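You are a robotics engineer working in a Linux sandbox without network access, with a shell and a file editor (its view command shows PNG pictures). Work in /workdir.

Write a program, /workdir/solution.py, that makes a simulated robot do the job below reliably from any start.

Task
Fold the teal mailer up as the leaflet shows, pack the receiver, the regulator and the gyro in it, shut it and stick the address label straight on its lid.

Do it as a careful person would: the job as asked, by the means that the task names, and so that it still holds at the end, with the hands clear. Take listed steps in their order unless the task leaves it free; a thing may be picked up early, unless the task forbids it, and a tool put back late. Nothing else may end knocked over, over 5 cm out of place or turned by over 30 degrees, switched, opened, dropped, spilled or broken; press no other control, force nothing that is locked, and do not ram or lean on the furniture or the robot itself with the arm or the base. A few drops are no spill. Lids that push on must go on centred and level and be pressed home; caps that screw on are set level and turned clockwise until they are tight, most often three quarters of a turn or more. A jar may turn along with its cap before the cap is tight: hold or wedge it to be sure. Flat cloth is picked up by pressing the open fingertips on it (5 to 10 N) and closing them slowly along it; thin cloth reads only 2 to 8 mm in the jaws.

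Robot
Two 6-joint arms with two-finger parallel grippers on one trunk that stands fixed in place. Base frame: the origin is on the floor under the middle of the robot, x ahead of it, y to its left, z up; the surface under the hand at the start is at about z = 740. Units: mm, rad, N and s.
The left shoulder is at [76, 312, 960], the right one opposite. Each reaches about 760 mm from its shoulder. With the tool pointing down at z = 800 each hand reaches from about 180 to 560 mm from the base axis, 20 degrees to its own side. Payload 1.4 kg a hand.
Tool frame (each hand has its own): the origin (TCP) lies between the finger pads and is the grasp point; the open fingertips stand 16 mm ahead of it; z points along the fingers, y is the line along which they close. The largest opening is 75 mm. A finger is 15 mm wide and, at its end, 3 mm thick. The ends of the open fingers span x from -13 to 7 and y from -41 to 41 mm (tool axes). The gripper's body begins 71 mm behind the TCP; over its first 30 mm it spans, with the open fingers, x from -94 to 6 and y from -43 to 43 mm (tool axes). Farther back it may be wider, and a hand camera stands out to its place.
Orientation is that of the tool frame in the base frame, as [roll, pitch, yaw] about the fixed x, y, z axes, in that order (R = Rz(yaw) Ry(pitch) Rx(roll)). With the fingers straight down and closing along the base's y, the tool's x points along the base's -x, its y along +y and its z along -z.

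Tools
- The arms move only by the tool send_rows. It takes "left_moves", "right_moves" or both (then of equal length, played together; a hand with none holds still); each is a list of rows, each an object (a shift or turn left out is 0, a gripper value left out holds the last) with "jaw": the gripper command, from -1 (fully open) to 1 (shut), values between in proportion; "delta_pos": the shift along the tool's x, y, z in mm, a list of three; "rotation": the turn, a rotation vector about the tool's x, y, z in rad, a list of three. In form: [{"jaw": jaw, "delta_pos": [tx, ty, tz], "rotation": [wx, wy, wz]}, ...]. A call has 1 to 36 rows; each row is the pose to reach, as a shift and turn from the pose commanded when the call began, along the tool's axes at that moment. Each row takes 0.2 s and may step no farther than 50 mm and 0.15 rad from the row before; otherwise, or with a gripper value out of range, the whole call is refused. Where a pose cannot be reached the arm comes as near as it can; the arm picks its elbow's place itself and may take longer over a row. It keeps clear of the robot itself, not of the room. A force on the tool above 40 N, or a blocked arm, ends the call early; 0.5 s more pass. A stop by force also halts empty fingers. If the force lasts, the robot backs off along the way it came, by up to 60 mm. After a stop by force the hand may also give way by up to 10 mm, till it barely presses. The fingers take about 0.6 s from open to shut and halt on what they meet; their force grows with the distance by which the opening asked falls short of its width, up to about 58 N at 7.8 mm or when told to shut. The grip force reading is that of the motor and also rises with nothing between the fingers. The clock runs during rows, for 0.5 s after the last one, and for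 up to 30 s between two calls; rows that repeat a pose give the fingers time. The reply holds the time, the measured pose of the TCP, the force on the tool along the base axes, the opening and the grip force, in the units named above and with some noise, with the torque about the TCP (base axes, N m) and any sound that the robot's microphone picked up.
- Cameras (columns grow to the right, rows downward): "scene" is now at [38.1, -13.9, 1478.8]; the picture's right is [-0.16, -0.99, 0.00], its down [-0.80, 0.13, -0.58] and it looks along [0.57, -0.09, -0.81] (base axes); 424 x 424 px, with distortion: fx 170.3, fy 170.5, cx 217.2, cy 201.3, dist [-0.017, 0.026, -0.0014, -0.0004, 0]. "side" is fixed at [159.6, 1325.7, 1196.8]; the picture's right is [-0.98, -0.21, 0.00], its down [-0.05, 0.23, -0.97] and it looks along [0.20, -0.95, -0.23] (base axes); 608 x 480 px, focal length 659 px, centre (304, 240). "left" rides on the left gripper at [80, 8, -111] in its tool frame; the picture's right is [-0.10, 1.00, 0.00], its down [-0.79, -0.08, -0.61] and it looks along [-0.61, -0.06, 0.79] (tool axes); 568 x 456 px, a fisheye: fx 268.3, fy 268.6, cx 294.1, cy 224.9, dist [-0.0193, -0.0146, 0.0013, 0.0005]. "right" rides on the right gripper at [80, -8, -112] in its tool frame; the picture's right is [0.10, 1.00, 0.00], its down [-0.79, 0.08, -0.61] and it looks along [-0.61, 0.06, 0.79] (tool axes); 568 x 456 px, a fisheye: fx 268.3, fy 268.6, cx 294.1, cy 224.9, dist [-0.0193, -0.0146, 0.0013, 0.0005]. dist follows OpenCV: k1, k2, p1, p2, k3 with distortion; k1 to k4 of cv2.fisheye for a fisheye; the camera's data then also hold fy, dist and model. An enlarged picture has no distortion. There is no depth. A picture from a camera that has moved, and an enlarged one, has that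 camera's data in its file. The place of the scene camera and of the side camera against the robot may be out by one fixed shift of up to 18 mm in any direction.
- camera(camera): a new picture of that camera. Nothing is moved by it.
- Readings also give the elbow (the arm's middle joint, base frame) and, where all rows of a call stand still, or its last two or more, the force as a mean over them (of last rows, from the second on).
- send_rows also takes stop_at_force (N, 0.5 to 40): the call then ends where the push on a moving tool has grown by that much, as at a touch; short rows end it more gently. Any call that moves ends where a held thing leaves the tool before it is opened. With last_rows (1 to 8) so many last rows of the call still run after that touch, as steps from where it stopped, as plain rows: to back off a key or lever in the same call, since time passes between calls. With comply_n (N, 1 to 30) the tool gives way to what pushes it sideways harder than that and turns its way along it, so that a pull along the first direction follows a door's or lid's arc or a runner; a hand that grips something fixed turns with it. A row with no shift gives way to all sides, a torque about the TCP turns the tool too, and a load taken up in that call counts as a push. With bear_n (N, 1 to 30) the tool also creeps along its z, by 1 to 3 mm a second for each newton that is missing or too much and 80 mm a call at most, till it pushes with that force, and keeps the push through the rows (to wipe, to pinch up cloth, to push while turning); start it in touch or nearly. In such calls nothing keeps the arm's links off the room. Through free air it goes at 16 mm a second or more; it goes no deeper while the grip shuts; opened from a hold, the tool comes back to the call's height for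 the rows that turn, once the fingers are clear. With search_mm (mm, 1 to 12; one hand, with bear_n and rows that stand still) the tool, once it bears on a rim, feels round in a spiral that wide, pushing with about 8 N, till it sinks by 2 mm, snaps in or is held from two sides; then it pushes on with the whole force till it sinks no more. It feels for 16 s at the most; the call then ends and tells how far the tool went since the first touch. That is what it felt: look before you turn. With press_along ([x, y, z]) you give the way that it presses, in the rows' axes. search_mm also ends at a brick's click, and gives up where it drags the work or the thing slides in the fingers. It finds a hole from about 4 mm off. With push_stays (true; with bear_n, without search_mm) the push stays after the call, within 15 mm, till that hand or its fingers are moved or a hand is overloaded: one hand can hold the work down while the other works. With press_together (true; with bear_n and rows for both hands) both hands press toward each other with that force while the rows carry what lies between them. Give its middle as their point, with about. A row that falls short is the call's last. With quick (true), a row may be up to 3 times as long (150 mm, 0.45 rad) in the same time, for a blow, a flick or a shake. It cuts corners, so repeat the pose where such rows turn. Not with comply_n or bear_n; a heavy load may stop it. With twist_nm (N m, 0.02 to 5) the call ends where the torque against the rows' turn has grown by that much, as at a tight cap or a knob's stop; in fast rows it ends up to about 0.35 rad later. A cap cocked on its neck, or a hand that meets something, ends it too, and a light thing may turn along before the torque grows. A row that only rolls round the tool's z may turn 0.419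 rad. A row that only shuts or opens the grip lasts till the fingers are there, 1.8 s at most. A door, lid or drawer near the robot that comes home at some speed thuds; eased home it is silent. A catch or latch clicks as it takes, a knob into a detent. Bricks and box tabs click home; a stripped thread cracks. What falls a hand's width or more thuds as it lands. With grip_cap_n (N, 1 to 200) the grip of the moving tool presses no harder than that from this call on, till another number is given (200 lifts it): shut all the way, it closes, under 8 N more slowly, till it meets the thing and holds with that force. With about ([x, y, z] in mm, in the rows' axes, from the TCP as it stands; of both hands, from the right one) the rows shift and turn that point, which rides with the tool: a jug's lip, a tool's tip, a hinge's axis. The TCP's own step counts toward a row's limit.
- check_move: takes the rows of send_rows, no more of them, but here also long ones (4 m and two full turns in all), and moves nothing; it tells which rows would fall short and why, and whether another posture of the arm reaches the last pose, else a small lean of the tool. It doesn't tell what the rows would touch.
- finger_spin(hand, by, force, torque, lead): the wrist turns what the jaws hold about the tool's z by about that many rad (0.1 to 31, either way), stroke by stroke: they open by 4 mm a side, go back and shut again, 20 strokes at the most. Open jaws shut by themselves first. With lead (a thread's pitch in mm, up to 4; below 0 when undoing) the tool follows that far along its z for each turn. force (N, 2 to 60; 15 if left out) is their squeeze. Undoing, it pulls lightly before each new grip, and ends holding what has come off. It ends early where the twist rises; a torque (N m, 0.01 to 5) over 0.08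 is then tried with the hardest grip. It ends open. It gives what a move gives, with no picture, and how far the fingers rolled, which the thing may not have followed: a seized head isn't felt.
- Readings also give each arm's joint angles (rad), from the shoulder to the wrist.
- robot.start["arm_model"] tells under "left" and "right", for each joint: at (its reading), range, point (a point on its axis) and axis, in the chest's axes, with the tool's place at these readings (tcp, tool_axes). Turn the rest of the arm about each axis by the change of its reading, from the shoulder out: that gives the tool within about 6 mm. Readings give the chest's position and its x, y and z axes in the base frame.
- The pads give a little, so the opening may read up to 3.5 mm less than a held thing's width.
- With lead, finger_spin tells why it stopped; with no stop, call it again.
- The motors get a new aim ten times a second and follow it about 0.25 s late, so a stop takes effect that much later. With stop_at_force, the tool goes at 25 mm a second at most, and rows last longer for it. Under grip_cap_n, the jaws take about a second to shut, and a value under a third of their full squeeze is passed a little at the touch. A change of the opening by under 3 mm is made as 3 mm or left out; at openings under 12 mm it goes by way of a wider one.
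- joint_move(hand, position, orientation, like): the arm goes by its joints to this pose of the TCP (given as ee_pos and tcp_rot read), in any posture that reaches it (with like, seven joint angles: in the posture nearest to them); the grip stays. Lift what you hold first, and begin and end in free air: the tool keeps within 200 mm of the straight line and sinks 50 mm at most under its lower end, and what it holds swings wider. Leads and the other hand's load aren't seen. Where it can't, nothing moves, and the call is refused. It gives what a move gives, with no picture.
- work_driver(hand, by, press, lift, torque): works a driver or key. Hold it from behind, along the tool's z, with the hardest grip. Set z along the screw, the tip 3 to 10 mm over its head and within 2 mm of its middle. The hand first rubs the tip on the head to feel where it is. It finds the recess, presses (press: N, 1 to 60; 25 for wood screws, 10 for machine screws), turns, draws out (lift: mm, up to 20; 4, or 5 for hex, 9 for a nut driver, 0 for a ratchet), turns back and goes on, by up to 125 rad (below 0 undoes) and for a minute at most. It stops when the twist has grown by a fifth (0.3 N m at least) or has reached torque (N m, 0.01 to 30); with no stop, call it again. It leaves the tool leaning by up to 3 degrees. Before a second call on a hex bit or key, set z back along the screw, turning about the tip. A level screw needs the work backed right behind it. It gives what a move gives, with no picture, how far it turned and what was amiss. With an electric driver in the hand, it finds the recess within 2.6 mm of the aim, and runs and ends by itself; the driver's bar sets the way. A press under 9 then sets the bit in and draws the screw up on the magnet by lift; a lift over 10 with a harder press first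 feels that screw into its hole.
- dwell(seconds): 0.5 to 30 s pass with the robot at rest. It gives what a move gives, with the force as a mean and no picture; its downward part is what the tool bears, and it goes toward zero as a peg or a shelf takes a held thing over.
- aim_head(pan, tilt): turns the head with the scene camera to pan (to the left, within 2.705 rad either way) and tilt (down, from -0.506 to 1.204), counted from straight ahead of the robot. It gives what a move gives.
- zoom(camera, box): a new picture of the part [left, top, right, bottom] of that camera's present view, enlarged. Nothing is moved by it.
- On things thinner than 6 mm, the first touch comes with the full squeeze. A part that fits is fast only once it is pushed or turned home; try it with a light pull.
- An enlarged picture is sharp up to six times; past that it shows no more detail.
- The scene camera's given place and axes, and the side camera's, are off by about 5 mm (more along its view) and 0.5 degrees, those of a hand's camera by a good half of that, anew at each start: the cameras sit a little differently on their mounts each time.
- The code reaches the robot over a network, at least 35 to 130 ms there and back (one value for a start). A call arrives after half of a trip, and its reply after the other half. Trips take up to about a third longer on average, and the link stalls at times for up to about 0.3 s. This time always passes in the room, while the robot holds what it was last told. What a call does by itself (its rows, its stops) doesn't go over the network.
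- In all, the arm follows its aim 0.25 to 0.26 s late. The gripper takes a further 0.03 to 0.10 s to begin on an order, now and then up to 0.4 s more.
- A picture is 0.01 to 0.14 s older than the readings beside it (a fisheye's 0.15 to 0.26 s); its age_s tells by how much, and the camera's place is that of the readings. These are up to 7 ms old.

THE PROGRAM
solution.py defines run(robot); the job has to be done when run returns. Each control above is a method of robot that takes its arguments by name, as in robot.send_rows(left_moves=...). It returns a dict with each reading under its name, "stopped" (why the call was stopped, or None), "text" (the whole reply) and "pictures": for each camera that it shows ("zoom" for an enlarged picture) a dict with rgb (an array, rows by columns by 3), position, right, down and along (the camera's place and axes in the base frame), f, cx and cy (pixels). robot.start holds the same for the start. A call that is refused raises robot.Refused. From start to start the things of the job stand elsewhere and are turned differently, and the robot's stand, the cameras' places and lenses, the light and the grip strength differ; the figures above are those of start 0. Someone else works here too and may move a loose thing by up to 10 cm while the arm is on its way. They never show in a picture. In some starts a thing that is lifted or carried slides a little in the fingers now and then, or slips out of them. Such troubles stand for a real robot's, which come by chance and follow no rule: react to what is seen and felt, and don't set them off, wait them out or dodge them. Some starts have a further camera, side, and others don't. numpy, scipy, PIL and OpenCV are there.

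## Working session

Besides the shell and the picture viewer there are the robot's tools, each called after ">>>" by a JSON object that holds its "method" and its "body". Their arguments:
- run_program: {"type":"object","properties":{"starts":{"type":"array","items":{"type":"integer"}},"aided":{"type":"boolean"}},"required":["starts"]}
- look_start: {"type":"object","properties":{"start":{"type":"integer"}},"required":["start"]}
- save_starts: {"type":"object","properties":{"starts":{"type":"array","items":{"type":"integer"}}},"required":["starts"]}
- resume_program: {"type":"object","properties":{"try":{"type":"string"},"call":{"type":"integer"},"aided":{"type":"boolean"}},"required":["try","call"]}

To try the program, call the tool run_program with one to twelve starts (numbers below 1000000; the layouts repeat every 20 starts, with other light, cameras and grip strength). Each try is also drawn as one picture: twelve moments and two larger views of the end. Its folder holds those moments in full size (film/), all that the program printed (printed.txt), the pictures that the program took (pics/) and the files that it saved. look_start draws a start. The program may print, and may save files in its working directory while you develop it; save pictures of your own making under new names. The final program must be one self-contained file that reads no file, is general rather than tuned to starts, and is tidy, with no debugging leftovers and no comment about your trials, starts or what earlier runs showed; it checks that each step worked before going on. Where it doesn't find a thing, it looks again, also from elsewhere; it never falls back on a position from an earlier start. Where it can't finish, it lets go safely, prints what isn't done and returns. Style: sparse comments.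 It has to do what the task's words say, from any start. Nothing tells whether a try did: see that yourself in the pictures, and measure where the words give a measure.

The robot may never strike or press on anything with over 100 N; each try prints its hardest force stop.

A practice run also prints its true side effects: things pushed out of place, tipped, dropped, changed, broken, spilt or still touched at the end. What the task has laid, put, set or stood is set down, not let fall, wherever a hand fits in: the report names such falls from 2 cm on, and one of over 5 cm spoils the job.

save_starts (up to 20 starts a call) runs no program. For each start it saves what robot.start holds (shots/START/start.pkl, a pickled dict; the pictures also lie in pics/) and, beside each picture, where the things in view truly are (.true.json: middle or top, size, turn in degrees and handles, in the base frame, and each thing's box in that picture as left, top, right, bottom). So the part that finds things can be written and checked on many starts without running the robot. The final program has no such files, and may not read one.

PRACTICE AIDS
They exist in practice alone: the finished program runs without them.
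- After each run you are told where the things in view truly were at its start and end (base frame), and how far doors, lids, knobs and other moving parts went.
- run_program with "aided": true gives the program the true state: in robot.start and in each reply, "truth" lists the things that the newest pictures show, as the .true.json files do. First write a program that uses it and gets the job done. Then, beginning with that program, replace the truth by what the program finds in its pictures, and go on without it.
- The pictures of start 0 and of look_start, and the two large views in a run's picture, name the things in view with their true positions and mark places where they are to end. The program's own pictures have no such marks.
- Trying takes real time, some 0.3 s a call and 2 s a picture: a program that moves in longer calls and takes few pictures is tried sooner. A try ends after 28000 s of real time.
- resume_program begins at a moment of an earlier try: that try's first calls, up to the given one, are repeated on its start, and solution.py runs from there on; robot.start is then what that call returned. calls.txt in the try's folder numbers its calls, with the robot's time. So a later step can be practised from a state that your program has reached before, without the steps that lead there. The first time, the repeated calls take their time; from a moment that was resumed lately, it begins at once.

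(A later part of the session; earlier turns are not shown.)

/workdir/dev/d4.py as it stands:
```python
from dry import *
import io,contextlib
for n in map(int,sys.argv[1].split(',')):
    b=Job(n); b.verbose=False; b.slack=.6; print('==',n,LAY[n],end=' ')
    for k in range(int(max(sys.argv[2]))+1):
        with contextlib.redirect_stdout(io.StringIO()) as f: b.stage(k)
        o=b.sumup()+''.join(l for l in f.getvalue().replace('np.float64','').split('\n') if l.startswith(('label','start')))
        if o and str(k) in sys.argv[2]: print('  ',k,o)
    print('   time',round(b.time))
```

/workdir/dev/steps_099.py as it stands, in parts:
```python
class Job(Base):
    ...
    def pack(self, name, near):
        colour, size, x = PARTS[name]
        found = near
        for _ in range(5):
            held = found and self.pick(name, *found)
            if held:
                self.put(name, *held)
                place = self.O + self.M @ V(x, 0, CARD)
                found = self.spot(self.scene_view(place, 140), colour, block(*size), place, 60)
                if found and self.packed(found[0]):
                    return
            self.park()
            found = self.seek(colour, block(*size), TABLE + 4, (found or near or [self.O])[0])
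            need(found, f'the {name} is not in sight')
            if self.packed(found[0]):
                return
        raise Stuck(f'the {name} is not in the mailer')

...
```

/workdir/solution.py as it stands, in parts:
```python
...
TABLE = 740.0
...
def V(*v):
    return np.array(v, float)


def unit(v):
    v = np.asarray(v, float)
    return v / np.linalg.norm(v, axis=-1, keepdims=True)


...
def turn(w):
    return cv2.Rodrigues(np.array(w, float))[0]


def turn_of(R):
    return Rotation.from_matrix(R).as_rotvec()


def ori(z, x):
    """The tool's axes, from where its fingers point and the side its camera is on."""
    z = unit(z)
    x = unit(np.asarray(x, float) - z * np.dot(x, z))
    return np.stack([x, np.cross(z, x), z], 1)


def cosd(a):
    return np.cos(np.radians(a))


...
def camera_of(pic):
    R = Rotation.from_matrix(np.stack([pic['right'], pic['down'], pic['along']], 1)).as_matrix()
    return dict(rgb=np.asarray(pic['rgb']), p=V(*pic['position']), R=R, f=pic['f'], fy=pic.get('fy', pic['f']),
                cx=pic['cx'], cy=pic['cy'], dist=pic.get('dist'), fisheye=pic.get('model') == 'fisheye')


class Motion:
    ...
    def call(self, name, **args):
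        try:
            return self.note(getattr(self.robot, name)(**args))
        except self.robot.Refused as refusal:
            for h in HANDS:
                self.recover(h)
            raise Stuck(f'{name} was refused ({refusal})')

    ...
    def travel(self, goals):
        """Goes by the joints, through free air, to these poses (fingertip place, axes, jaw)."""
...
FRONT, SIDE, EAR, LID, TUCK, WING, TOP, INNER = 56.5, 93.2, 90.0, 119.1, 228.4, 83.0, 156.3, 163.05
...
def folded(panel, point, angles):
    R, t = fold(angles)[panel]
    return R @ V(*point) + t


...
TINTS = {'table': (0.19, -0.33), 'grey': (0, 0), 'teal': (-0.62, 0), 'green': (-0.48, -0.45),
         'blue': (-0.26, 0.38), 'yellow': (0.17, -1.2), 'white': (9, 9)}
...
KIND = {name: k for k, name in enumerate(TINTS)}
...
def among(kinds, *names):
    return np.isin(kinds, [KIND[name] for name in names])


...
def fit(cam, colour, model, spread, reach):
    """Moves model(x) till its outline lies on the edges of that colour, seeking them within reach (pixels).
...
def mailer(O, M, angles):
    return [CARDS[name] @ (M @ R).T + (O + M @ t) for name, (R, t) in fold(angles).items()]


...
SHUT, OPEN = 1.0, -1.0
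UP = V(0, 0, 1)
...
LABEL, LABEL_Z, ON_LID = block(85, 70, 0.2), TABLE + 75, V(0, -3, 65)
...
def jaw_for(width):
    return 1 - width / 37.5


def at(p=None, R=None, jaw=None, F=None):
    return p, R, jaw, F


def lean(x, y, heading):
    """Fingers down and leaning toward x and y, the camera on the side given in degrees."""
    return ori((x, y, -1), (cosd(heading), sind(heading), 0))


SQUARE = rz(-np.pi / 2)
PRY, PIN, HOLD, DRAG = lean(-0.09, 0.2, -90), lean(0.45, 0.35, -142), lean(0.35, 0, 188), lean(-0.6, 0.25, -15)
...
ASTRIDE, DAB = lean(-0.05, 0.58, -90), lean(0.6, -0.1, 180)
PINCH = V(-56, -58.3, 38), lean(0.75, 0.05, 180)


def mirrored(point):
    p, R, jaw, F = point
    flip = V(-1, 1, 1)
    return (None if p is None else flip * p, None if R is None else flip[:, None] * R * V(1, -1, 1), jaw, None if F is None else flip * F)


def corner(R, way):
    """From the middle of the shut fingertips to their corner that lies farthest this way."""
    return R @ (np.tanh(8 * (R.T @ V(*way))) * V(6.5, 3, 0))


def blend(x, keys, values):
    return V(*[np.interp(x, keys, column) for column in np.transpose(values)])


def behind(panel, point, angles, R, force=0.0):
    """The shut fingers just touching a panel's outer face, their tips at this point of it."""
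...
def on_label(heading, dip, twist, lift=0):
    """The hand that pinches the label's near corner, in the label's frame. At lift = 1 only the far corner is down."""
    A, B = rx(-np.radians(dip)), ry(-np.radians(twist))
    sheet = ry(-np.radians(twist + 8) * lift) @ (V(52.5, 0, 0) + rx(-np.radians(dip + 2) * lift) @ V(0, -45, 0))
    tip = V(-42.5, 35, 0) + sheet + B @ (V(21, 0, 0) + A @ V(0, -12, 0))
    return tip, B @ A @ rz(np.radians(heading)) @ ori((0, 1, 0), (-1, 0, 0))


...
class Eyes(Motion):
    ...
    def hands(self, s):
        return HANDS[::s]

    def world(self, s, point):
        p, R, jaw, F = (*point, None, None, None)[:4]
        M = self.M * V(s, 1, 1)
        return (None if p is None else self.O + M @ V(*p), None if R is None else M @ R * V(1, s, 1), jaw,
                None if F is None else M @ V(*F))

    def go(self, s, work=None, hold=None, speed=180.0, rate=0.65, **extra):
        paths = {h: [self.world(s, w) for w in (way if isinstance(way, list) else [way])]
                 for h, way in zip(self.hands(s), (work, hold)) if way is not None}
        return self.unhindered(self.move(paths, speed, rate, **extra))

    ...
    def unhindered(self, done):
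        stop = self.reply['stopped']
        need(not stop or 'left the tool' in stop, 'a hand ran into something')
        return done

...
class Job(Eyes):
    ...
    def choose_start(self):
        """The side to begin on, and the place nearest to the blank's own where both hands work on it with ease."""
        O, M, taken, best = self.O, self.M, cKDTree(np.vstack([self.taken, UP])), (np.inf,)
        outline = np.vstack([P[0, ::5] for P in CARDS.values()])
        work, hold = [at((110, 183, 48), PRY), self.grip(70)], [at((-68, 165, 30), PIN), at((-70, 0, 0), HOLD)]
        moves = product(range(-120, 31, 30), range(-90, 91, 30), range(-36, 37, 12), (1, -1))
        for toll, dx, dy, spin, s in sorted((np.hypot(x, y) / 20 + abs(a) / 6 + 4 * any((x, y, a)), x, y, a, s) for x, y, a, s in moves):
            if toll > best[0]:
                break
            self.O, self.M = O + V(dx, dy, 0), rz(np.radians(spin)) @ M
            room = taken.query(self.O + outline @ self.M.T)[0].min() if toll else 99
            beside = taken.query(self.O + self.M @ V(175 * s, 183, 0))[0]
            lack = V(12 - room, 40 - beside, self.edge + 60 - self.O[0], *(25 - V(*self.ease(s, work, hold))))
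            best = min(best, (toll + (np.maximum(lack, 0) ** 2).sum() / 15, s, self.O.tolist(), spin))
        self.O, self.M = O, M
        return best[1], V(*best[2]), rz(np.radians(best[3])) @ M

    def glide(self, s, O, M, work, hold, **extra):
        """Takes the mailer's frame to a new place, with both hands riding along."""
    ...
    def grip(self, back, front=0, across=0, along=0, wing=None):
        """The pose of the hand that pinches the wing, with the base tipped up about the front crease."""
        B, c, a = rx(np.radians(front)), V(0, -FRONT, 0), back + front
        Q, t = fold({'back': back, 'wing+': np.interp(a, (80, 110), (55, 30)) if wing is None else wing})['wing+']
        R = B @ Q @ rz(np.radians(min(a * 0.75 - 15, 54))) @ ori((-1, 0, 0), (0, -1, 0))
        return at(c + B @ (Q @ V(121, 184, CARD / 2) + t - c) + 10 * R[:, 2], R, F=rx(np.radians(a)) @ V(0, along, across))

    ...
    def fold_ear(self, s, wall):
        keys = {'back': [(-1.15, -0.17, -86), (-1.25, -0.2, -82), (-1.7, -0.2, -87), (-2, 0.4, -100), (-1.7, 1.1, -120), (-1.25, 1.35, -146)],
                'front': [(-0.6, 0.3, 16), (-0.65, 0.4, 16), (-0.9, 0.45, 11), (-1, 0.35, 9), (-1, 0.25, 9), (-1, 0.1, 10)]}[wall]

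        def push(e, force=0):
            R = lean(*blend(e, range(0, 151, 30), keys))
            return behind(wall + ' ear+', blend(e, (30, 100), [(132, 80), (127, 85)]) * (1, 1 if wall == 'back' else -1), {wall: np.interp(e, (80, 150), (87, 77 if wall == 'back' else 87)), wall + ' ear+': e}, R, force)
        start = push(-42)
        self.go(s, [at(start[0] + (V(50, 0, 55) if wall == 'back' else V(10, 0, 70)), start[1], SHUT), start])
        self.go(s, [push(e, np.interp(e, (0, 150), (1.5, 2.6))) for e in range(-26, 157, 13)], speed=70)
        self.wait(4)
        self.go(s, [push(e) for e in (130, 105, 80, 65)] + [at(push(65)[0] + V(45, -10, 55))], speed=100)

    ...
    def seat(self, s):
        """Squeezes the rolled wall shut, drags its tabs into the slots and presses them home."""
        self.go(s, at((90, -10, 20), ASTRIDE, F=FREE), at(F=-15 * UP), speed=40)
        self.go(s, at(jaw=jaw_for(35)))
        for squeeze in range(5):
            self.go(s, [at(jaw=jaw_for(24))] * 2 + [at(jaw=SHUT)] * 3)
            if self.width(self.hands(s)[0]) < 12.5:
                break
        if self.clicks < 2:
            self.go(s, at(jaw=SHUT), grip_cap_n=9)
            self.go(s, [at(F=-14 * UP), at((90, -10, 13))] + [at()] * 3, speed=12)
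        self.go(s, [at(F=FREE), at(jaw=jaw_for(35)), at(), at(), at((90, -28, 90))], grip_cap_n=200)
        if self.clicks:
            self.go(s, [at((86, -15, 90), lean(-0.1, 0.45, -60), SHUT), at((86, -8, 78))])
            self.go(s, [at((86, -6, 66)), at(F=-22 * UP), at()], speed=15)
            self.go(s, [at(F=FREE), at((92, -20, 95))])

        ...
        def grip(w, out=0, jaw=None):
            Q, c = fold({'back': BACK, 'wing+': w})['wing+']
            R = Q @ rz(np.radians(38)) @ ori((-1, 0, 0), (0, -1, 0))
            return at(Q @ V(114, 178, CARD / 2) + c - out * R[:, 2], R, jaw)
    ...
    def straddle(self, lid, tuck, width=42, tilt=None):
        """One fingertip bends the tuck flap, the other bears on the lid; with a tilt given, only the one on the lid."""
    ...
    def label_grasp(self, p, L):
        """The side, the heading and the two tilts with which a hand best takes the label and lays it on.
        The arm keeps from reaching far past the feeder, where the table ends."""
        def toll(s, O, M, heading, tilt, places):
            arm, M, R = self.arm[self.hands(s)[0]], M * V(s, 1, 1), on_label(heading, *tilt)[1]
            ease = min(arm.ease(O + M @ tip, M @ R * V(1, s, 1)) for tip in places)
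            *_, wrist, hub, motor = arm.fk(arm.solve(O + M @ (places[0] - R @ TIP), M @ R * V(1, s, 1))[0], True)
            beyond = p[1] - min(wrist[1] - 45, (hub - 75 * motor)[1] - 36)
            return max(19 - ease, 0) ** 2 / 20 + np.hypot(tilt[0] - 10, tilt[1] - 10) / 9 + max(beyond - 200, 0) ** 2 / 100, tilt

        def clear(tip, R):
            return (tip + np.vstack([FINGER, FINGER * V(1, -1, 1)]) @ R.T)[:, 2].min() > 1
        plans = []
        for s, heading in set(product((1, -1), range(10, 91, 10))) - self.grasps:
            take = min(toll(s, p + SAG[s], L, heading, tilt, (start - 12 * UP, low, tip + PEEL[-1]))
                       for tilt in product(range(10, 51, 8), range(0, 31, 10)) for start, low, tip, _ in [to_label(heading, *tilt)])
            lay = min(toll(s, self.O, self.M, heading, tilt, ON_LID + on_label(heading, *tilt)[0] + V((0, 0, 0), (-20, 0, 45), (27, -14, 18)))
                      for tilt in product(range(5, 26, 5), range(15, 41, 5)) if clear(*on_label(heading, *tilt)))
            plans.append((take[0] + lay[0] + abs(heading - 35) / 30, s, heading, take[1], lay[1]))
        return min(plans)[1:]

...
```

```bash
cd /workdir; for f in core box sight poses eyes steps; do awk -v f=$f 'length>130 && !/#D$/ {print f":"NR": "$0}' dev/$f.py; done; python3 - <<'E'
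import ast,re,collections
s=open('/workdir/solution.py').read()
words=collections.Counter(re.findall(r'[A-Za-z_]\w*',s))
t=ast.parse(s)
for n in ast.walk(t):
    if isinstance(n,(ast.FunctionDef,ast.ClassDef)) and words[n.name]<2: print('def',n.name)
    if isinstance(n,ast.Name) and isinstance(n.ctx,ast.Store) and words[n.id]<2: print('name',n.id)
    if isinstance(n,ast.Attribute) and isinstance(n.ctx,ast.Store) and words[n.attr]<2: print('attr',n.attr)
    if isinstance(n,ast.FunctionDef):
        st={x.id for x in ast.walk(n) if isinstance(x,ast.Name) and isinstance(x.ctx,ast.Store)}|{a.arg for a in n.args.args}
        ld={x.id for x in ast.walk(n) if isinstance(x,ast.Name) and isinstance(x.ctx,ast.Load)}
        u=st-ld-{'_','self'}
        if u: print(n.name,u)
E
```

```text
core:135:         """How comfortable a pose is: the least of the joints' margins (degrees), the spare reach and the room to the trunk and the other shoulder (mm)."""
core:305:             n = 1 + int(max(max(np.linalg.norm(b[0] - a[0]) / 46, np.linalg.norm(turn_of(a[1].T @ b[1])) / 0.14) for a, b in ends))
sight:12:     """Gives each pixel one of the kinds, with the table as the measure of cast and brightness. One kind may be pale from glare."""
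sight:20:     kinds = np.argmin([np.min([((tint - V(*t) * k) ** 2).sum(-1) for k in (1, 0.55)[:1 + (name == pale)]], 0) for name, t in TINTS.items()], 0)
sight:78:         classes[cv2.morphologyEx(np.uint8(among(classes, 'teal', 'green')), cv2.MORPH_CLOSE, np.ones((7, 7), np.uint8)) > 0] = KIND['teal']
poses:51:     return (None if p is None else flip * p, None if R is None else flip[:, None] * R * V(1, -1, 1), jaw, None if F is None else flip * F)
eyes:34:         return self.unhindered(self.travel({h: self.world(s, w)[:3] for h, w in zip(self.hands(s), (work, hold)) if w is not None}))
eyes:75:             cam = camera_of(self.call('zoom', camera='scene', box=[*(u - half).tolist(), *(u + half).tolist()])['pictures']['zoom'])
eyes:140:         x, _, agree, share = fit(overview, 'teal', lambda x: [eye + (P - eye - x[:3]) @ turn(x[3:]) for P in blank], [10] * 3 + [0.01] * 3, 26)
eyes:182:         self.right, self.left = beside[beside < self.O[1] - 80].max(initial=-480), beside[beside > self.O[1] + 80].min(initial=480)
steps:61:         for toll, dx, dy, spin, s in sorted((np.hypot(x, y) / 20 + abs(a) / 6 + 4 * any((x, y, a)), x, y, a, s) for x, y, a, s in moves):
steps:92:         pulls = [at(p - UP, DRAG, F=1.8 * self.M.T @ unit(O + M @ (p * V(s, 1, 0)) - self.O - self.M @ (p * V(s, 1, 0))) - 4 * UP) for s in (1, -1)]
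steps:154:         self.go(s, [self.grip(55, 56, 0.5, 1.5, -12), self.grip(58, 46, 0.7, wing=0), self.grip(56, 35, wing=0), at(jaw=OPEN), at()], speed=80)
steps:182:         self.glide(s, V(380, np.clip(0, self.right + 240, self.left - 255), TABLE), SQUARE, self.grip(40), at((-130, -40, 70), HOLD), speed=70)
steps:202:         self.press(1, (-55, 30, CARD), lean(0.55, 0, 180), jaw_for(30), 20, work=[at(start + UP * 60, R, OPEN), at(start + UP * 25)])
steps:214:         R = ori(blend(a, (40, 90, 122), [(-1, 0.65, -0.6), (-1, 0.25, -0.7), (-0.8, -0.1, -1)]), (0, -1, np.interp(a, (40, 75), (-0.9, 0))))
steps:221:         self.press(1, (-203, 0, CARD), lean(0.55, 0, 180), OPEN, 18, [self.off(1, 28), at((-203, 0, 40))], work=[at((150, -20, 160)), push(75, clear=50)])
steps:235:         self.go(1, [push(138, 2, 140), push(122, 0, 175)] + [push(a) for a in (116, 104, 92, 79)] + [push(79, clear=90)], speed=140)
steps:282:         keys = {'back': [(-1.15, -0.17, -86), (-1.25, -0.2, -82), (-1.7, -0.2, -87), (-2, 0.4, -100), (-1.7, 1.1, -120), (-1.25, 1.35, -146)],
steps:287:             return behind(wall + ' ear+', blend(e, (30, 100), [(132, 80), (127, 85)]) * (1, 1 if wall == 'back' else -1), {wall: np.interp(e, (80, 150), (87, 77 if wall == 'back' else 87)), wall + ' ear+': e}, R, force)
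steps:352:         for way in (at((116, -10, 53)), at((96, -10, 60), lean(-0.3, 0.58, -90), F=(-1, 0, 0)), at((76, -10, 52), ASTRIDE, F=(-2, 0, -2)), at((76, -10, 24), F=(-1, 0, -4))):
steps:414:             x, _, agree, share = fit(cam, colour, lambda x: [place(x)[0] + shape @ place(x)[1].T], (4 + rise, 4 + rise, rise, 0.15), 6 + rise / 2)
steps:533:         self.go(s, [fork(100, 24, 80), fork(85, 24, 78, (-2.5, 0, 0)), fork(72, 25, 68, (-3, 0, 0)), fork(58, 30, 64, (-1.5, 0, 0))], speed=35)
steps:539:         self.go(s, [fork(53, 30, 66), fork(70, 15, 72), fork(110, 15, 75), at((170, 30, 150), lean(-1.5, 0.1, -10))], speed=80, grip_cap_n=200)
steps:565:             end = folded('tuck', (np.interp(t, (90, 140), (20, 0)), 285, 0), {'back': 90, 'lid': np.interp(t, (90, 135, 170), (0, -10, -14)), 'tuck': t})
steps:566:             return at(end - np.interp(t, (100, 150), (20, 10)) * edge - corner(R, way) - lift * way, R, SHUT, load * np.interp(t, (50, 95), (0, 4)) * way)
steps:595:         push = (np.interp(lid, (3, 17, 35), (60, 310, 245)) - bend * (42 + 109 * cosd(tuck))) / 77 * (width < 45 or tilt is not None)
steps:596:         tip = P @ V(0, TUCK - 32, 0) + a + B @ V(0, -width / 2, 2) if tilt else Q @ V(0, TUCK + 42, 0) + b + B @ V(0, width / 2, 4) - 6 * UP
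steps:606:         self.go(s, [start, straddle(rest * 1.25 + 5, 82, 56), straddle(rest * 1.25 + 5, 100, 56), straddle(rest, 116, 56)], speed=30)
steps:655:             shape = lambda x: mailer(self.O + V(*x[:2], 0), self.M, {**self.angles, 'lid': a + x[2], 'tuck': 65 if a < 90 else 88})
steps:694:                        for tilt in product(range(10, 51, 8), range(0, 31, 10)) for start, low, tip, _ in [to_label(heading, *tilt)])
steps:695:             lay = min(toll(s, self.O, self.M, heading, tilt, ON_LID + on_label(heading, *tilt)[0] + V((0, 0, 0), (-20, 0, 45), (27, -14, 18)))
def run
seat {'squeeze'}
name squeeze
```

```bash
cd /workdir; python3 - <<'E'
def sub(f,a,b):
    f='dev/'+f+'.py'; s=open(f).read(); assert s.count(a)==1,(f,a,s.count(a)); open(f,'w').write(s.replace(a,b))
sub('core','''"""How comfortable a pose is: the least of the joints' margins (degrees), the spare reach and the room to the trunk and the other shoulder (mm)."""''',
 '''"""The least of a pose's joint margins (degrees), spare reach and room to the trunk and the other shoulder (mm)."""''')
sub('core','''            n = 1 + int(max(max(np.linalg.norm(b[0] - a[0]) / 46, np.linalg.norm(turn_of(a[1].T @ b[1])) / 0.14) for a, b in ends))
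''','''            n = 1 + int(max(max(np.linalg.norm(p1 - p0) / 46, np.linalg.norm(turn_of(R0.T @ R1)) / 0.14)
                            for (p0, R0), (p1, R1) in ends))
''')
sub('sight','''"""Gives each pixel one of the kinds, with the table as the measure of cast and brightness. One kind may be pale from glare."""''',
 '''"""Gives each pixel a kind, with the table as the measure of cast and brightness. One kind may be pale from glare."""''')
sub('sight','''    kinds = np.argmin([np.min([((tint - V(*t) * k) ** 2).sum(-1) for k in (1, 0.55)[:1 + (name == pale)]], 0) for name, t in TINTS.items()], 0)
''','''    kinds = np.argmin([np.min([((tint - V(*t) * k) ** 2).sum(-1) for k in ((1, 0.55) if name == pale else (1,))], 0)
                       for name, t in TINTS.items()], 0)
''')
sub('sight','''        classes[cv2.morphologyEx(np.uint8(among(classes, 'teal', 'green')), cv2.MORPH_CLOSE, np.ones((7, 7), np.uint8)) > 0] = KIND['teal']
''','''        card = cv2.morphologyEx(np.uint8(among(classes, 'teal', 'green')), cv2.MORPH_CLOSE, np.ones((7, 7), np.uint8))
        classes[card > 0] = KIND['teal']
''')
sub('poses','''    return (None if p is None else flip * p, None if R is None else flip[:, None] * R * V(1, -1, 1), jaw, None if F is None else flip * F)
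''','''    return (None if p is None else flip * p, None if R is None else flip[:, None] * R * V(1, -1, 1), jaw,
            None if F is None else flip * F)
''')
sub('eyes','''        return self.unhindered(self.travel({h: self.world(s, w)[:3] for h, w in zip(self.hands(s), (work, hold)) if w is not None}))
''','''        goals = {h: self.world(s, w)[:3] for h, w in zip(self.hands(s), (work, hold)) if w is not None}
        return self.unhindered(self.travel(goals))
''')
sub('eyes','''            cam = camera_of(self.call('zoom', camera='scene', box=[*(u - half).tolist(), *(u + half).tolist()])['pictures']['zoom'])
''','''            cam = camera_of(self.call('zoom', camera='scene', box=np.r_[u - half, u + half].tolist())['pictures']['zoom'])
''')
sub('eyes','''        x, _, agree, share = fit(overview, 'teal', lambda x: [eye + (P - eye - x[:3]) @ turn(x[3:]) for P in blank], [10] * 3 + [0.01] * 3, 26)
''','''        x, _, agree, share = fit(overview, 'teal', lambda x: [eye + (P - eye - x[:3]) @ turn(x[3:]) for P in blank],
                                 [10] * 3 + [0.01] * 3, 26)
''')
sub('eyes','''        self.right, self.left = beside[beside < self.O[1] - 80].max(initial=-480), beside[beside > self.O[1] + 80].min(initial=480)
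''','''        self.right = beside[beside < self.O[1] - 80].max(initial=-480)
        self.left = beside[beside > self.O[1] + 80].min(initial=480)
''')
sub('steps','''        moves = product(range(-120, 31, 30), range(-90, 91, 30), range(-36, 37, 12), (1, -1))
        for toll, dx, dy, spin, s in sorted((np.hypot(x, y) / 20 + abs(a) / 6 + 4 * any((x, y, a)), x, y, a, s) for x, y, a, s in moves):
''','''        moves = sorted((np.hypot(x, y) / 20 + abs(a) / 6 + 4 * any((x, y, a)), x, y, a, s)
                       for x, y, a, s in product(range(-120, 31, 30), range(-90, 91, 30), range(-36, 37, 12), (1, -1)))
        for toll, dx, dy, spin, s in moves:
''')
sub('steps','''        pulls = [at(p - UP, DRAG, F=1.8 * self.M.T @ unit(O + M @ (p * V(s, 1, 0)) - self.O - self.M @ (p * V(s, 1, 0))) - 4 * UP) for s in (1, -1)]
        self.glide(1, O, M, pulls[0], at(*mirrored(pulls[0])[:3], pulls[1][3]), speed=50)
''','''        pulls = [1.8 * self.M.T @ unit(O - self.O + (M - self.M) @ (p * V(s, 1, 0))) - 4 * UP for s in (1, -1)]
        self.glide(1, O, M, at(p - UP, DRAG, F=pulls[0]), at(*mirrored(at(p - UP, DRAG))[:2], F=pulls[1]), speed=50)
''')
sub('steps','''        self.go(s, [self.grip(55, 56, 0.5, 1.5, -12), self.grip(58, 46, 0.7, wing=0), self.grip(56, 35, wing=0), at(jaw=OPEN), at()], speed=80)
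        self.go(s, [at(self.tip(s) - 55 * self.grip(56, 35, wing=0)[1][:, 2]), at(jaw=SHUT)], grip_cap_n=200)
''','''        rest = self.grip(56, 35, wing=0)
        self.go(s, [self.grip(55, 56, 0.5, 1.5, -12), self.grip(58, 46, 0.7, wing=0), rest, at(jaw=OPEN), at()], speed=80)
        self.go(s, [at(self.tip(s) - 55 * rest[1][:, 2]), at(jaw=SHUT)], grip_cap_n=200)
''')
sub('steps','''        self.glide(s, V(380, np.clip(0, self.right + 240, self.left - 255), TABLE), SQUARE, self.grip(40), at((-130, -40, 70), HOLD), speed=70)
''','''        place = V(380, np.clip(0, self.right + 240, self.left - 255), TABLE)
        self.glide(s, place, SQUARE, self.grip(40), at((-130, -40, 70), HOLD), speed=70)
''')
sub('steps','''jaw_for(30), 20, work=[at(start + UP * 60''','''jaw_for(30), 20,
                   work=[at(start + UP * 60''')
sub('steps','''        R = ori(blend(a, (40, 90, 122), [(-1, 0.65, -0.6), (-1, 0.25, -0.7), (-0.8, -0.1, -1)]), (0, -1, np.interp(a, (40, 75), (-0.9, 0))))
''','''        R = ori(blend(a, (40, 90, 122), [(-1, 0.65, -0.6), (-1, 0.25, -0.7), (-0.8, -0.1, -1)]),
                (0, -1, np.interp(a, (40, 75), (-0.9, 0))))
''')
sub('steps','''at((-203, 0, 40))], work=[''','''at((-203, 0, 40))],
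                   work=[''')
sub('steps','''        self.go(1, [push(138, 2, 140), push(122, 0, 175)] + [push(a) for a in (116, 104, 92, 79)] + [push(79, clear=90)], speed=140)
''','''        self.go(1, [push(138, 2, 140), push(122, 0, 175), *map(push, (116, 104, 92, 79)), push(79, clear=90)], speed=140)
''')
sub('steps','''        keys = {'back': [(-1.15, -0.17, -86), (-1.25, -0.2, -82), (-1.7, -0.2, -87), (-2, 0.4, -100), (-1.7, 1.1, -120), (-1.25, 1.35, -146)],
                'front': [(-0.6, 0.3, 16), (-0.65, 0.4, 16), (-0.9, 0.45, 11), (-1, 0.35, 9), (-1, 0.25, 9), (-1, 0.1, 10)]}[wall]

        def push(e, force=0):
            R = lean(*blend(e, range(0, 151, 30), keys))
            return behind(wall + ' ear+', blend(e, (30, 100), [(132, 80), (127, 85)]) * (1, 1 if wall == 'back' else -1), {wall: np.interp(e, (80, 150), (87, 77 if wall == 'back' else 87)), wall + ' ear+': e}, R, force)
''','''        back, ear = wall == 'back', wall + ' ear+'

        def push(e, force=0):
            R = lean(*blend(e, range(0, 151, 30), EAR_LEANS[wall]))
            point = blend(e, (30, 100), [(132, 80), (127, 85)]) * (1, 1 if back else -1)
            return behind(ear, point, {wall: np.interp(e, (80, 150), (87, 77 if back else 87)), ear: e}, R, force)
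''')
sub('steps',"(V(50, 0, 55) if wall == 'back' else V(10, 0, 70))","(V(50, 0, 55) if back else V(10, 0, 70))")
sub('poses','''PINCH = V(-56, -58.3, 38), lean(0.75, 0.05, 180)
''','''PINCH = V(-56, -58.3, 38), lean(0.75, 0.05, 180)
EAR_LEANS = {'back': [(-1.15, -0.17, -86), (-1.25, -0.2, -82), (-1.7, -0.2, -87), (-2, 0.4, -100), (-1.7, 1.1, -120),
                      (-1.25, 1.35, -146)],
             'front': [(-0.6, 0.3, 16), (-0.65, 0.4, 16), (-0.9, 0.45, 11), (-1, 0.35, 9), (-1, 0.25, 9), (-1, 0.1, 10)]}
''')
sub('steps','''F=(-1, 0, 0)), at((76, -10, 52), ASTRIDE''','''F=(-1, 0, 0)),
                    at((76, -10, 52), ASTRIDE''')
sub('steps','''@ place(x)[1].T], (4 + rise''','''@ place(x)[1].T],
                                     (4 + rise''')
sub('steps','''fork(72, 25, 68, (-3, 0, 0)), fork(58''','''fork(72, 25, 68, (-3, 0, 0)),
                    fork(58''')
sub('steps','''at((170, 30, 150), lean(-1.5, 0.1, -10))], speed=80''','''at((170, 30, 150), lean(-1.5, 0.1, -10))],
                speed=80''')
sub('steps','''            end = folded('tuck', (np.interp(t, (90, 140), (20, 0)), 285, 0), {'back': 90, 'lid': np.interp(t, (90, 135, 170), (0, -10, -14)), 'tuck': t})
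            return at(end - np.interp(t, (100, 150), (20, 10)) * edge - corner(R, way) - lift * way, R, SHUT, load * np.interp(t, (50, 95), (0, 4)) * way)
''','''            angles = {'back': 90, 'lid': np.interp(t, (90, 135, 170), (0, -10, -14)), 'tuck': t}
            end = folded('tuck', (np.interp(t, (90, 140), (20, 0)), 285, 0), angles)
            tip = end - np.interp(t, (100, 150), (20, 10)) * edge - corner(R, way) - lift * way
            return at(tip, R, SHUT, load * np.interp(t, (50, 95), (0, 4)) * way)
''')
sub('steps','''        push = (np.interp(lid, (3, 17, 35), (60, 310, 245)) - bend * (42 + 109 * cosd(tuck))) / 77 * (width < 45 or tilt is not None)
        tip = P @ V(0, TUCK - 32, 0) + a + B @ V(0, -width / 2, 2) if tilt else Q @ V(0, TUCK + 42, 0) + b + B @ V(0, width / 2, 4) - 6 * UP
''','''        torque = np.interp(lid, (3, 17, 35), (60, 310, 245)) - bend * (42 + 109 * cosd(tuck))
        push = torque / 77 if tilt or width < 45 else 0
        if tilt:
            tip = P @ V(0, TUCK - 32, 0) + a + B @ V(0, -width / 2, 2)
        else:
            tip = Q @ V(0, TUCK + 42, 0) + b + B @ V(0, width / 2, 4) - 6 * UP
''')
sub('steps','''        self.go(s, [start, straddle(rest * 1.25 + 5, 82, 56), straddle(rest * 1.25 + 5, 100, 56), straddle(rest, 116, 56)], speed=30)
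''','''        self.go(s, [start, *(straddle(rest * 1.25 + 5, tuck, 56) for tuck in (82, 100)), straddle(rest, 116, 56)], speed=30)
''')
sub('steps','''            shape = lambda x: mailer(self.O + V(*x[:2], 0), self.M, {**self.angles, 'lid': a + x[2], 'tuck': 65 if a < 90 else 88})
            x, _, agree, share = fit(cam, 'teal', shape, (3, 3, 6), 12)
''','''            angles = {**self.angles, 'tuck': 65 if a < 90 else 88}
            x, _, agree, share = fit(cam, 'teal', lambda x: mailer(self.O + V(*x[:2], 0), self.M, {**angles, 'lid': a + x[2]}),
                                     (3, 3, 6), 12)
''')
sub('steps','''range(0, 31, 10)) for start, low''','''range(0, 31, 10))
                       for start, low''')
sub('steps','''            lay = min(toll(s, self.O, self.M, heading, tilt, ON_LID + on_label(heading, *tilt)[0] + V((0, 0, 0), (-20, 0, 45), (27, -14, 18)))
''','''            lay = min(toll(s, self.O, self.M, heading, tilt, on_label(heading, *tilt)[0] + over_lid)
''')
sub('steps','''        plans = []
''','''        plans, over_lid = [], ON_LID + V((0, 0, 0), (-20, 0, 45), (27, -14, 18))
''')
sub('steps',"for squeeze in range(5)","for _ in range(5)")
E
./build; awk 'length>130' solution.py | wc -l; python3 dev/d4.py 7 9 | cut -c1-200; cp solution.py dev/final_113.py
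```

```text
0
== 7 (263, -44, -102)    9 l obst feeder=0finger@take_label:741label ((5.468999901781885), -1, 90, (18, 30), (5, 20))
   time 664
```

>>> {"method": "run_program", "body": {"starts": [62,65,68,70,71,77,78,79,61,66,63,69]}}

```text
start 62: the program ran to its end; ended at 774 s after 341 calls; force stops 0; side effects: none; picture: runs/113_start62/film.png
truly, at the start (base frame, mm): teal mailer middle [294.0, -36.0, 741.0], turned -70.0 degrees; receiver middle [483.0, 345.0, 752.0], turned 46.0 degrees; teal mailer inside top [298.0, -34.0, 743.0], turned -70.0 degrees; regulator middle [540.0, 296.0, 753.0], turned 53.0 degrees; gyro middle [426.0, 394.0, 752.0], turned 55.0 degrees; address label middle [249.0, -356.0, 815.0], turned -93.0 degrees; sunscreen middle [215.0, 585.0, 781.0], turned -100.0 degrees; teal mailer right outer wall middle [336.0, -153.0, 741.0], turned to -0.0 degrees (shut 90.0, open 0.0); teal mailer right back ear middle [415.0, -115.0, 741.0], turned to 0.0 degrees (shut 90.0, open 0.0); teal mailer back wall middle [377.0, -6.0, 741.0], turned to -0.0 degrees (shut 90.0, open 0.0); teal mailer right wall top middle [348.0, -186.0, 741.0], turned to 0.0 degrees (shut 90.0, open 0.0); teal mailer right front ear middle [251.0, -173.0, 741.0], turned to -0.0 degrees (shut 90.0, open 0.0); teal mailer front wall middle [212.0, -65.0, 741.0], turned to 0.0 degrees (shut 90.0, open 0.0); teal mailer right inner wall middle [360.0, -218.0, 741.0], turned to 0.0 degrees (shut 90.0, open 0.0); stopwatch middle [214.0, 666.0, 748.0], turned -75.0 degrees; field tray middle [345.0, 630.0, 755.0], turned 0.0 degrees
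truly, at the end (base frame, mm): teal mailer middle [375.0, -14.0, 741.0], turned -92.0 degrees; receiver middle [363.0, -15.0, 751.0], turned -4.0 degrees; teal mailer inside top [379.0, -14.0, 743.0], turned -92.0 degrees; regulator middle [369.0, 36.0, 752.0], turned -1.0 degrees; gyro middle [363.0, -62.0, 751.0], turned -3.0 degrees; address label middle [377.0, -19.0, 804.0], turned -89.0 degrees; label feeder middle [297.0, -358.0, 777.0], turned -93.0 degrees; sunscreen middle [215.0, 585.0, 781.0], turned -100.0 degrees; field tray middle [345.0, 630.0, 755.0], turned 0.0 degrees; spares tray middle [486.0, 345.0, 746.0], turned 49.0 degrees; stopwatch middle [214.0, 666.0, 748.0], turned -75.0 degrees; teal mailer right wall top middle [372.0, -104.0, 804.0], turned to 92.5 degrees (shut 90.0, open 0.0); teal mailer right front ear middle [341.0, -103.0, 772.0], turned to 89.5 degrees (shut 90.0, open 0.0); teal mailer right outer wall middle [372.0, -108.0, 773.0], turned to 89.6 degrees (shut 90.0, open 0.0); teal mailer right inner wall middle [372.0, -101.0, 773.0], turned to 86.9 degrees (shut 90.0, open 0.0); teal mailer left wall top middle [378.0, 76.0, 804.0], turned to 92.9 degrees (shut 90.0, open 0.0)
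truly, parts that move: teal mailer right outer wall turns from 90 (shut) to 0 (open) degrees: -0 at the start, -0 to 90.6 on the way, 89.6 at the end; teal mailer right back ear turns from 90 (shut) to 0 (open) degrees: 0 at the start, -28.9 to 166.5 on the way, 89.5 at the end; teal mailer back wall turns from 90 (shut) to 0 (open) degrees: -0 at the start, -0.1 to 148.6 on the way, 91 at the end; teal mailer right wall top turns from 90 (shut) to 0 (open) degrees: 0 at the start, 0 to 98.6 on the way, 92.5 at the end; teal mailer right front ear turns from 90 (shut) to 0 (open) degrees: -0 at the start, -3.6 to 169.4 on the way, 89.5 at the end; teal mailer front wall turns from 90 (shut) to 0 (open) degrees: 0 at the start, 0 to 136.5 on the way, 89.4 at the end; teal mailer right inner wall turns from 90 (shut) to 0 (open) degrees: 0 at the start, -0.1 to 110.4 on the way, 86.9 at the end; teal mailer left inner wall turns from 90 (shut) to 0 (open) degrees: 0 at the start, -0.5 to 110.5 on the way, 86.4 at the end
The mailer is folded, packed, shut and labelled.

start 65: the program ran to its end; ended at 770 s after 351 calls; force stops 0; side effects: none; picture: runs/113_start65/film.png
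truly, at the start (base frame, mm): teal mailer middle [399.0, -82.0, 741.0], turned -75.0 degrees; receiver middle [596.0, 251.0, 752.0], turned -116.0 degrees; teal mailer inside top [403.0, -81.0, 743.0], turned -75.0 degrees; regulator middle [527.0, 280.0, 753.0], turned -109.0 degrees; gyro middle [665.0, 222.0, 752.0], turned -107.0 degrees; address label middle [391.0, -485.0, 815.0], turned -70.0 degrees; teal mailer front wall middle [315.0, -105.0, 741.0], turned to 0.0 degrees (shut 90.0, open 0.0); sunscreen middle [315.0, 485.0, 781.0], turned -100.0 degrees; teal mailer left front ear middle [285.0, 6.0, 741.0], turned to -0.0 degrees (shut 90.0, open 0.0); teal mailer right front ear middle [346.0, -215.0, 741.0], turned to -0.0 degrees (shut 90.0, open 0.0); teal mailer left outer wall middle [366.0, 39.0, 741.0], turned to -0.0 degrees (shut 90.0, open 0.0); stopwatch middle [314.0, 566.0, 748.0], turned -75.0 degrees; teal mailer right outer wall middle [432.0, -202.0, 741.0], turned to -0.0 degrees (shut 90.0, open 0.0); teal mailer left wall top middle [357.0, 72.0, 741.0], turned to 0.0 degrees (shut 90.0, open 0.0); teal mailer back wall middle [484.0, -58.0, 741.0], turned to -0.0 degrees (shut 90.0, open 0.0); teal mailer right wall top middle [441.0, -236.0, 741.0], turned to 0.0 degrees (shut 90.0, open 0.0)
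truly, at the end (base frame, mm): teal mailer middle [379.0, -17.0, 741.0], turned -85.0 degrees; receiver middle [371.0, -15.0, 751.0], turned -177.0 degrees; teal mailer inside top [383.0, -17.0, 743.0], turned -85.0 degrees; regulator middle [368.0, 32.0, 752.0], turned -176.0 degrees; gyro middle [371.0, -67.0, 751.0], turned -177.0 degrees; address label middle [389.0, -6.0, 804.0], turned -84.0 degrees; sunscreen middle [315.0, 485.0, 781.0], turned -100.0 degrees; stopwatch middle [314.0, 566.0, 748.0], turned -75.0 degrees; label feeder middle [436.0, -469.0, 777.0], turned -70.0 degrees; field tray middle [445.0, 530.0, 755.0], turned 0.0 degrees; teal mailer right wall top middle [387.0, -107.0, 804.0], turned to 91.8 degrees (shut 90.0, open 0.0); teal mailer right front ear middle [355.0, -109.0, 772.0], turned to 89.5 degrees (shut 90.0, open 0.0); teal mailer left wall top middle [372.0, 73.0, 804.0], turned to 92.6 degrees (shut 90.0, open 0.0); teal mailer left front ear middle [340.0, 70.0, 772.0], turned to 89.9 degrees (shut 90.0, open 0.0); teal mailer right outer wall middle [387.0, -110.0, 773.0], turned to 89.6 degrees (shut 90.0, open 0.0); teal mailer left outer wall middle [372.0, 76.0, 773.0], turned to 89.6 degrees (shut 90.0, open 0.0)
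truly, parts that move: teal mailer front wall turns from 90 (shut) to 0 (open) degrees: 0 at the start, 0 to 137.1 on the way, 89.4 at the end; teal mailer left front ear turns from 90 (shut) to 0 (open) degrees: -0 at the start, -4.7 to 171 on the way, 89.9 at the end; teal mailer right front ear turns from 90 (shut) to 0 (open) degrees: -0 at the start, -4.7 to 169.8 on the way, 89.5 at the end; teal mailer left outer wall turns from 90 (shut) to 0 (open) degrees: -0 at the start, -0.1 to 90.7 on the way, 89.6 at the end; teal mailer right outer wall turns from 90 (shut) to 0 (open) degrees: -0 at the start, -0 to 90.6 on the way, 89.6 at the end; teal mailer left wall top turns from 90 (shut) to 0 (open) degrees: 0 at the start, -0.3 to 98.6 on the way, 92.6 at the end; teal mailer back wall turns from 90 (shut) to 0 (open) degrees: -0 at the start, -0.1 to 148.8 on the way, 90.9 at the end; teal mailer right wall top turns from 90 (shut) to 0 (open) degrees: 0 at the start, 0 to 98.2 on the way, 91.8 at the end
The mailer is folded, packed, shut and labelled.

start 68: the program ran to its end; ended at 763 s after 349 calls; force stops 0; side effects: none; picture: runs/113_start68/film.png
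truly, at the start (base frame, mm): teal mailer middle [263.0, 9.0, 741.0], turned -109.0 degrees; receiver middle [463.0, 336.0, 752.0], turned 171.0 degrees; teal mailer inside top [267.0, 8.0, 743.0], turned -109.0 degrees; regulator middle [470.0, 411.0, 753.0], turned 178.0 degrees; gyro middle [455.0, 262.0, 752.0], turned -180.0 degrees; address label middle [327.0, -410.0, 815.0], turned -106.0 degrees; sunscreen middle [215.0, 585.0, 781.0], turned -100.0 degrees; stopwatch middle [214.0, 666.0, 748.0], turned -75.0 degrees; field tray middle [345.0, 630.0, 755.0], turned 0.0 degrees; teal mailer back wall middle [347.0, -20.0, 741.0], turned to -0.0 degrees (shut 90.0, open 0.0); teal mailer right outer wall middle [222.0, -109.0, 741.0], turned to -0.0 degrees (shut 90.0, open 0.0); teal mailer right back ear middle [307.0, -128.0, 741.0], turned to 0.0 degrees (shut 90.0, open 0.0); teal mailer right wall top middle [211.0, -142.0, 741.0], turned to 0.0 degrees (shut 90.0, open 0.0); teal mailer front wall middle [180.0, 38.0, 741.0], turned to 0.0 degrees (shut 90.0, open 0.0); teal mailer right front ear middle [144.0, -71.0, 741.0], turned to -0.0 degrees (shut 90.0, open 0.0); teal mailer right inner wall middle [200.0, -174.0, 741.0], turned to 0.0 degrees (shut 90.0, open 0.0)
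truly, at the end (base frame, mm): teal mailer middle [383.0, -8.0, 741.0], turned -89.0 degrees; receiver middle [376.0, -8.0, 751.0], turned -179.0 degrees; teal mailer inside top [387.0, -8.0, 743.0], turned -89.0 degrees; regulator middle [373.0, 43.0, 752.0], turned -177.0 degrees; gyro middle [373.0, -57.0, 751.0], turned -179.0 degrees; address label middle [382.0, -12.0, 804.0], turned -90.0 degrees; label feeder middle [373.0, -423.0, 777.0], turned -106.0 degrees; sunscreen middle [215.0, 585.0, 781.0], turned -100.0 degrees; spares tray middle [464.0, 339.0, 746.0], turned 174.0 degrees; field tray middle [345.0, 630.0, 755.0], turned 0.0 degrees; stopwatch middle [214.0, 666.0, 748.0], turned -75.0 degrees; teal mailer right wall top middle [385.0, -98.0, 804.0], turned to 92.6 degrees (shut 90.0, open 0.0); teal mailer right front ear middle [354.0, -99.0, 772.0], turned to 89.5 degrees (shut 90.0, open 0.0); teal mailer right outer wall middle [386.0, -102.0, 773.0], turned to 89.6 degrees (shut 90.0, open 0.0); teal mailer right inner wall middle [385.0, -94.0, 773.0], turned to 86.7 degrees (shut 90.0, open 0.0); teal mailer right lid wing middle [386.0, -87.0, 779.0], turned to 98.1 degrees (shut 90.0, open 0.0)
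truly, parts that move: teal mailer back wall turns from 90 (shut) to 0 (open) degrees: -0 at the start, -0 to 147.4 on the way, 91 at the end; teal mailer right outer wall turns from 90 (shut) to 0 (open) degrees: -0 at the start, -0 to 90.6 on the way, 89.6 at the end; teal mailer right back ear turns from 90 (shut) to 0 (open) degrees: 0 at the start, -26.1 to 166.1 on the way, 89.5 at the end; teal mailer right wall top turns from 90 (shut) to 0 (open) degrees: 0 at the start, -0.1 to 98.4 on the way, 92.6 at the end; teal mailer front wall turns from 90 (shut) to 0 (open) degrees: 0 at the start, 0 to 136.1 on the way, 89.4 at the end; teal mailer right front ear turns from 90 (shut) to 0 (open) degrees: -0 at the start, -2.9 to 170 on the way, 89.5 at the end; teal mailer right inner wall turns from 90 (shut) to 0 (open) degrees: 0 at the start, -0.1 to 107.8 on the way, 86.7 at the end; teal mailer left inner wall turns from 90 (shut) to 0 (open) degrees: 0 at the start, 0 to 109.6 on the way, 86.7 at the end
The mailer is folded, packed, shut and labelled.

start 70: the program ran to its end; ended at 778 s after 358 calls; force stops 0; side effects: none; picture: runs/113_start70/film.png
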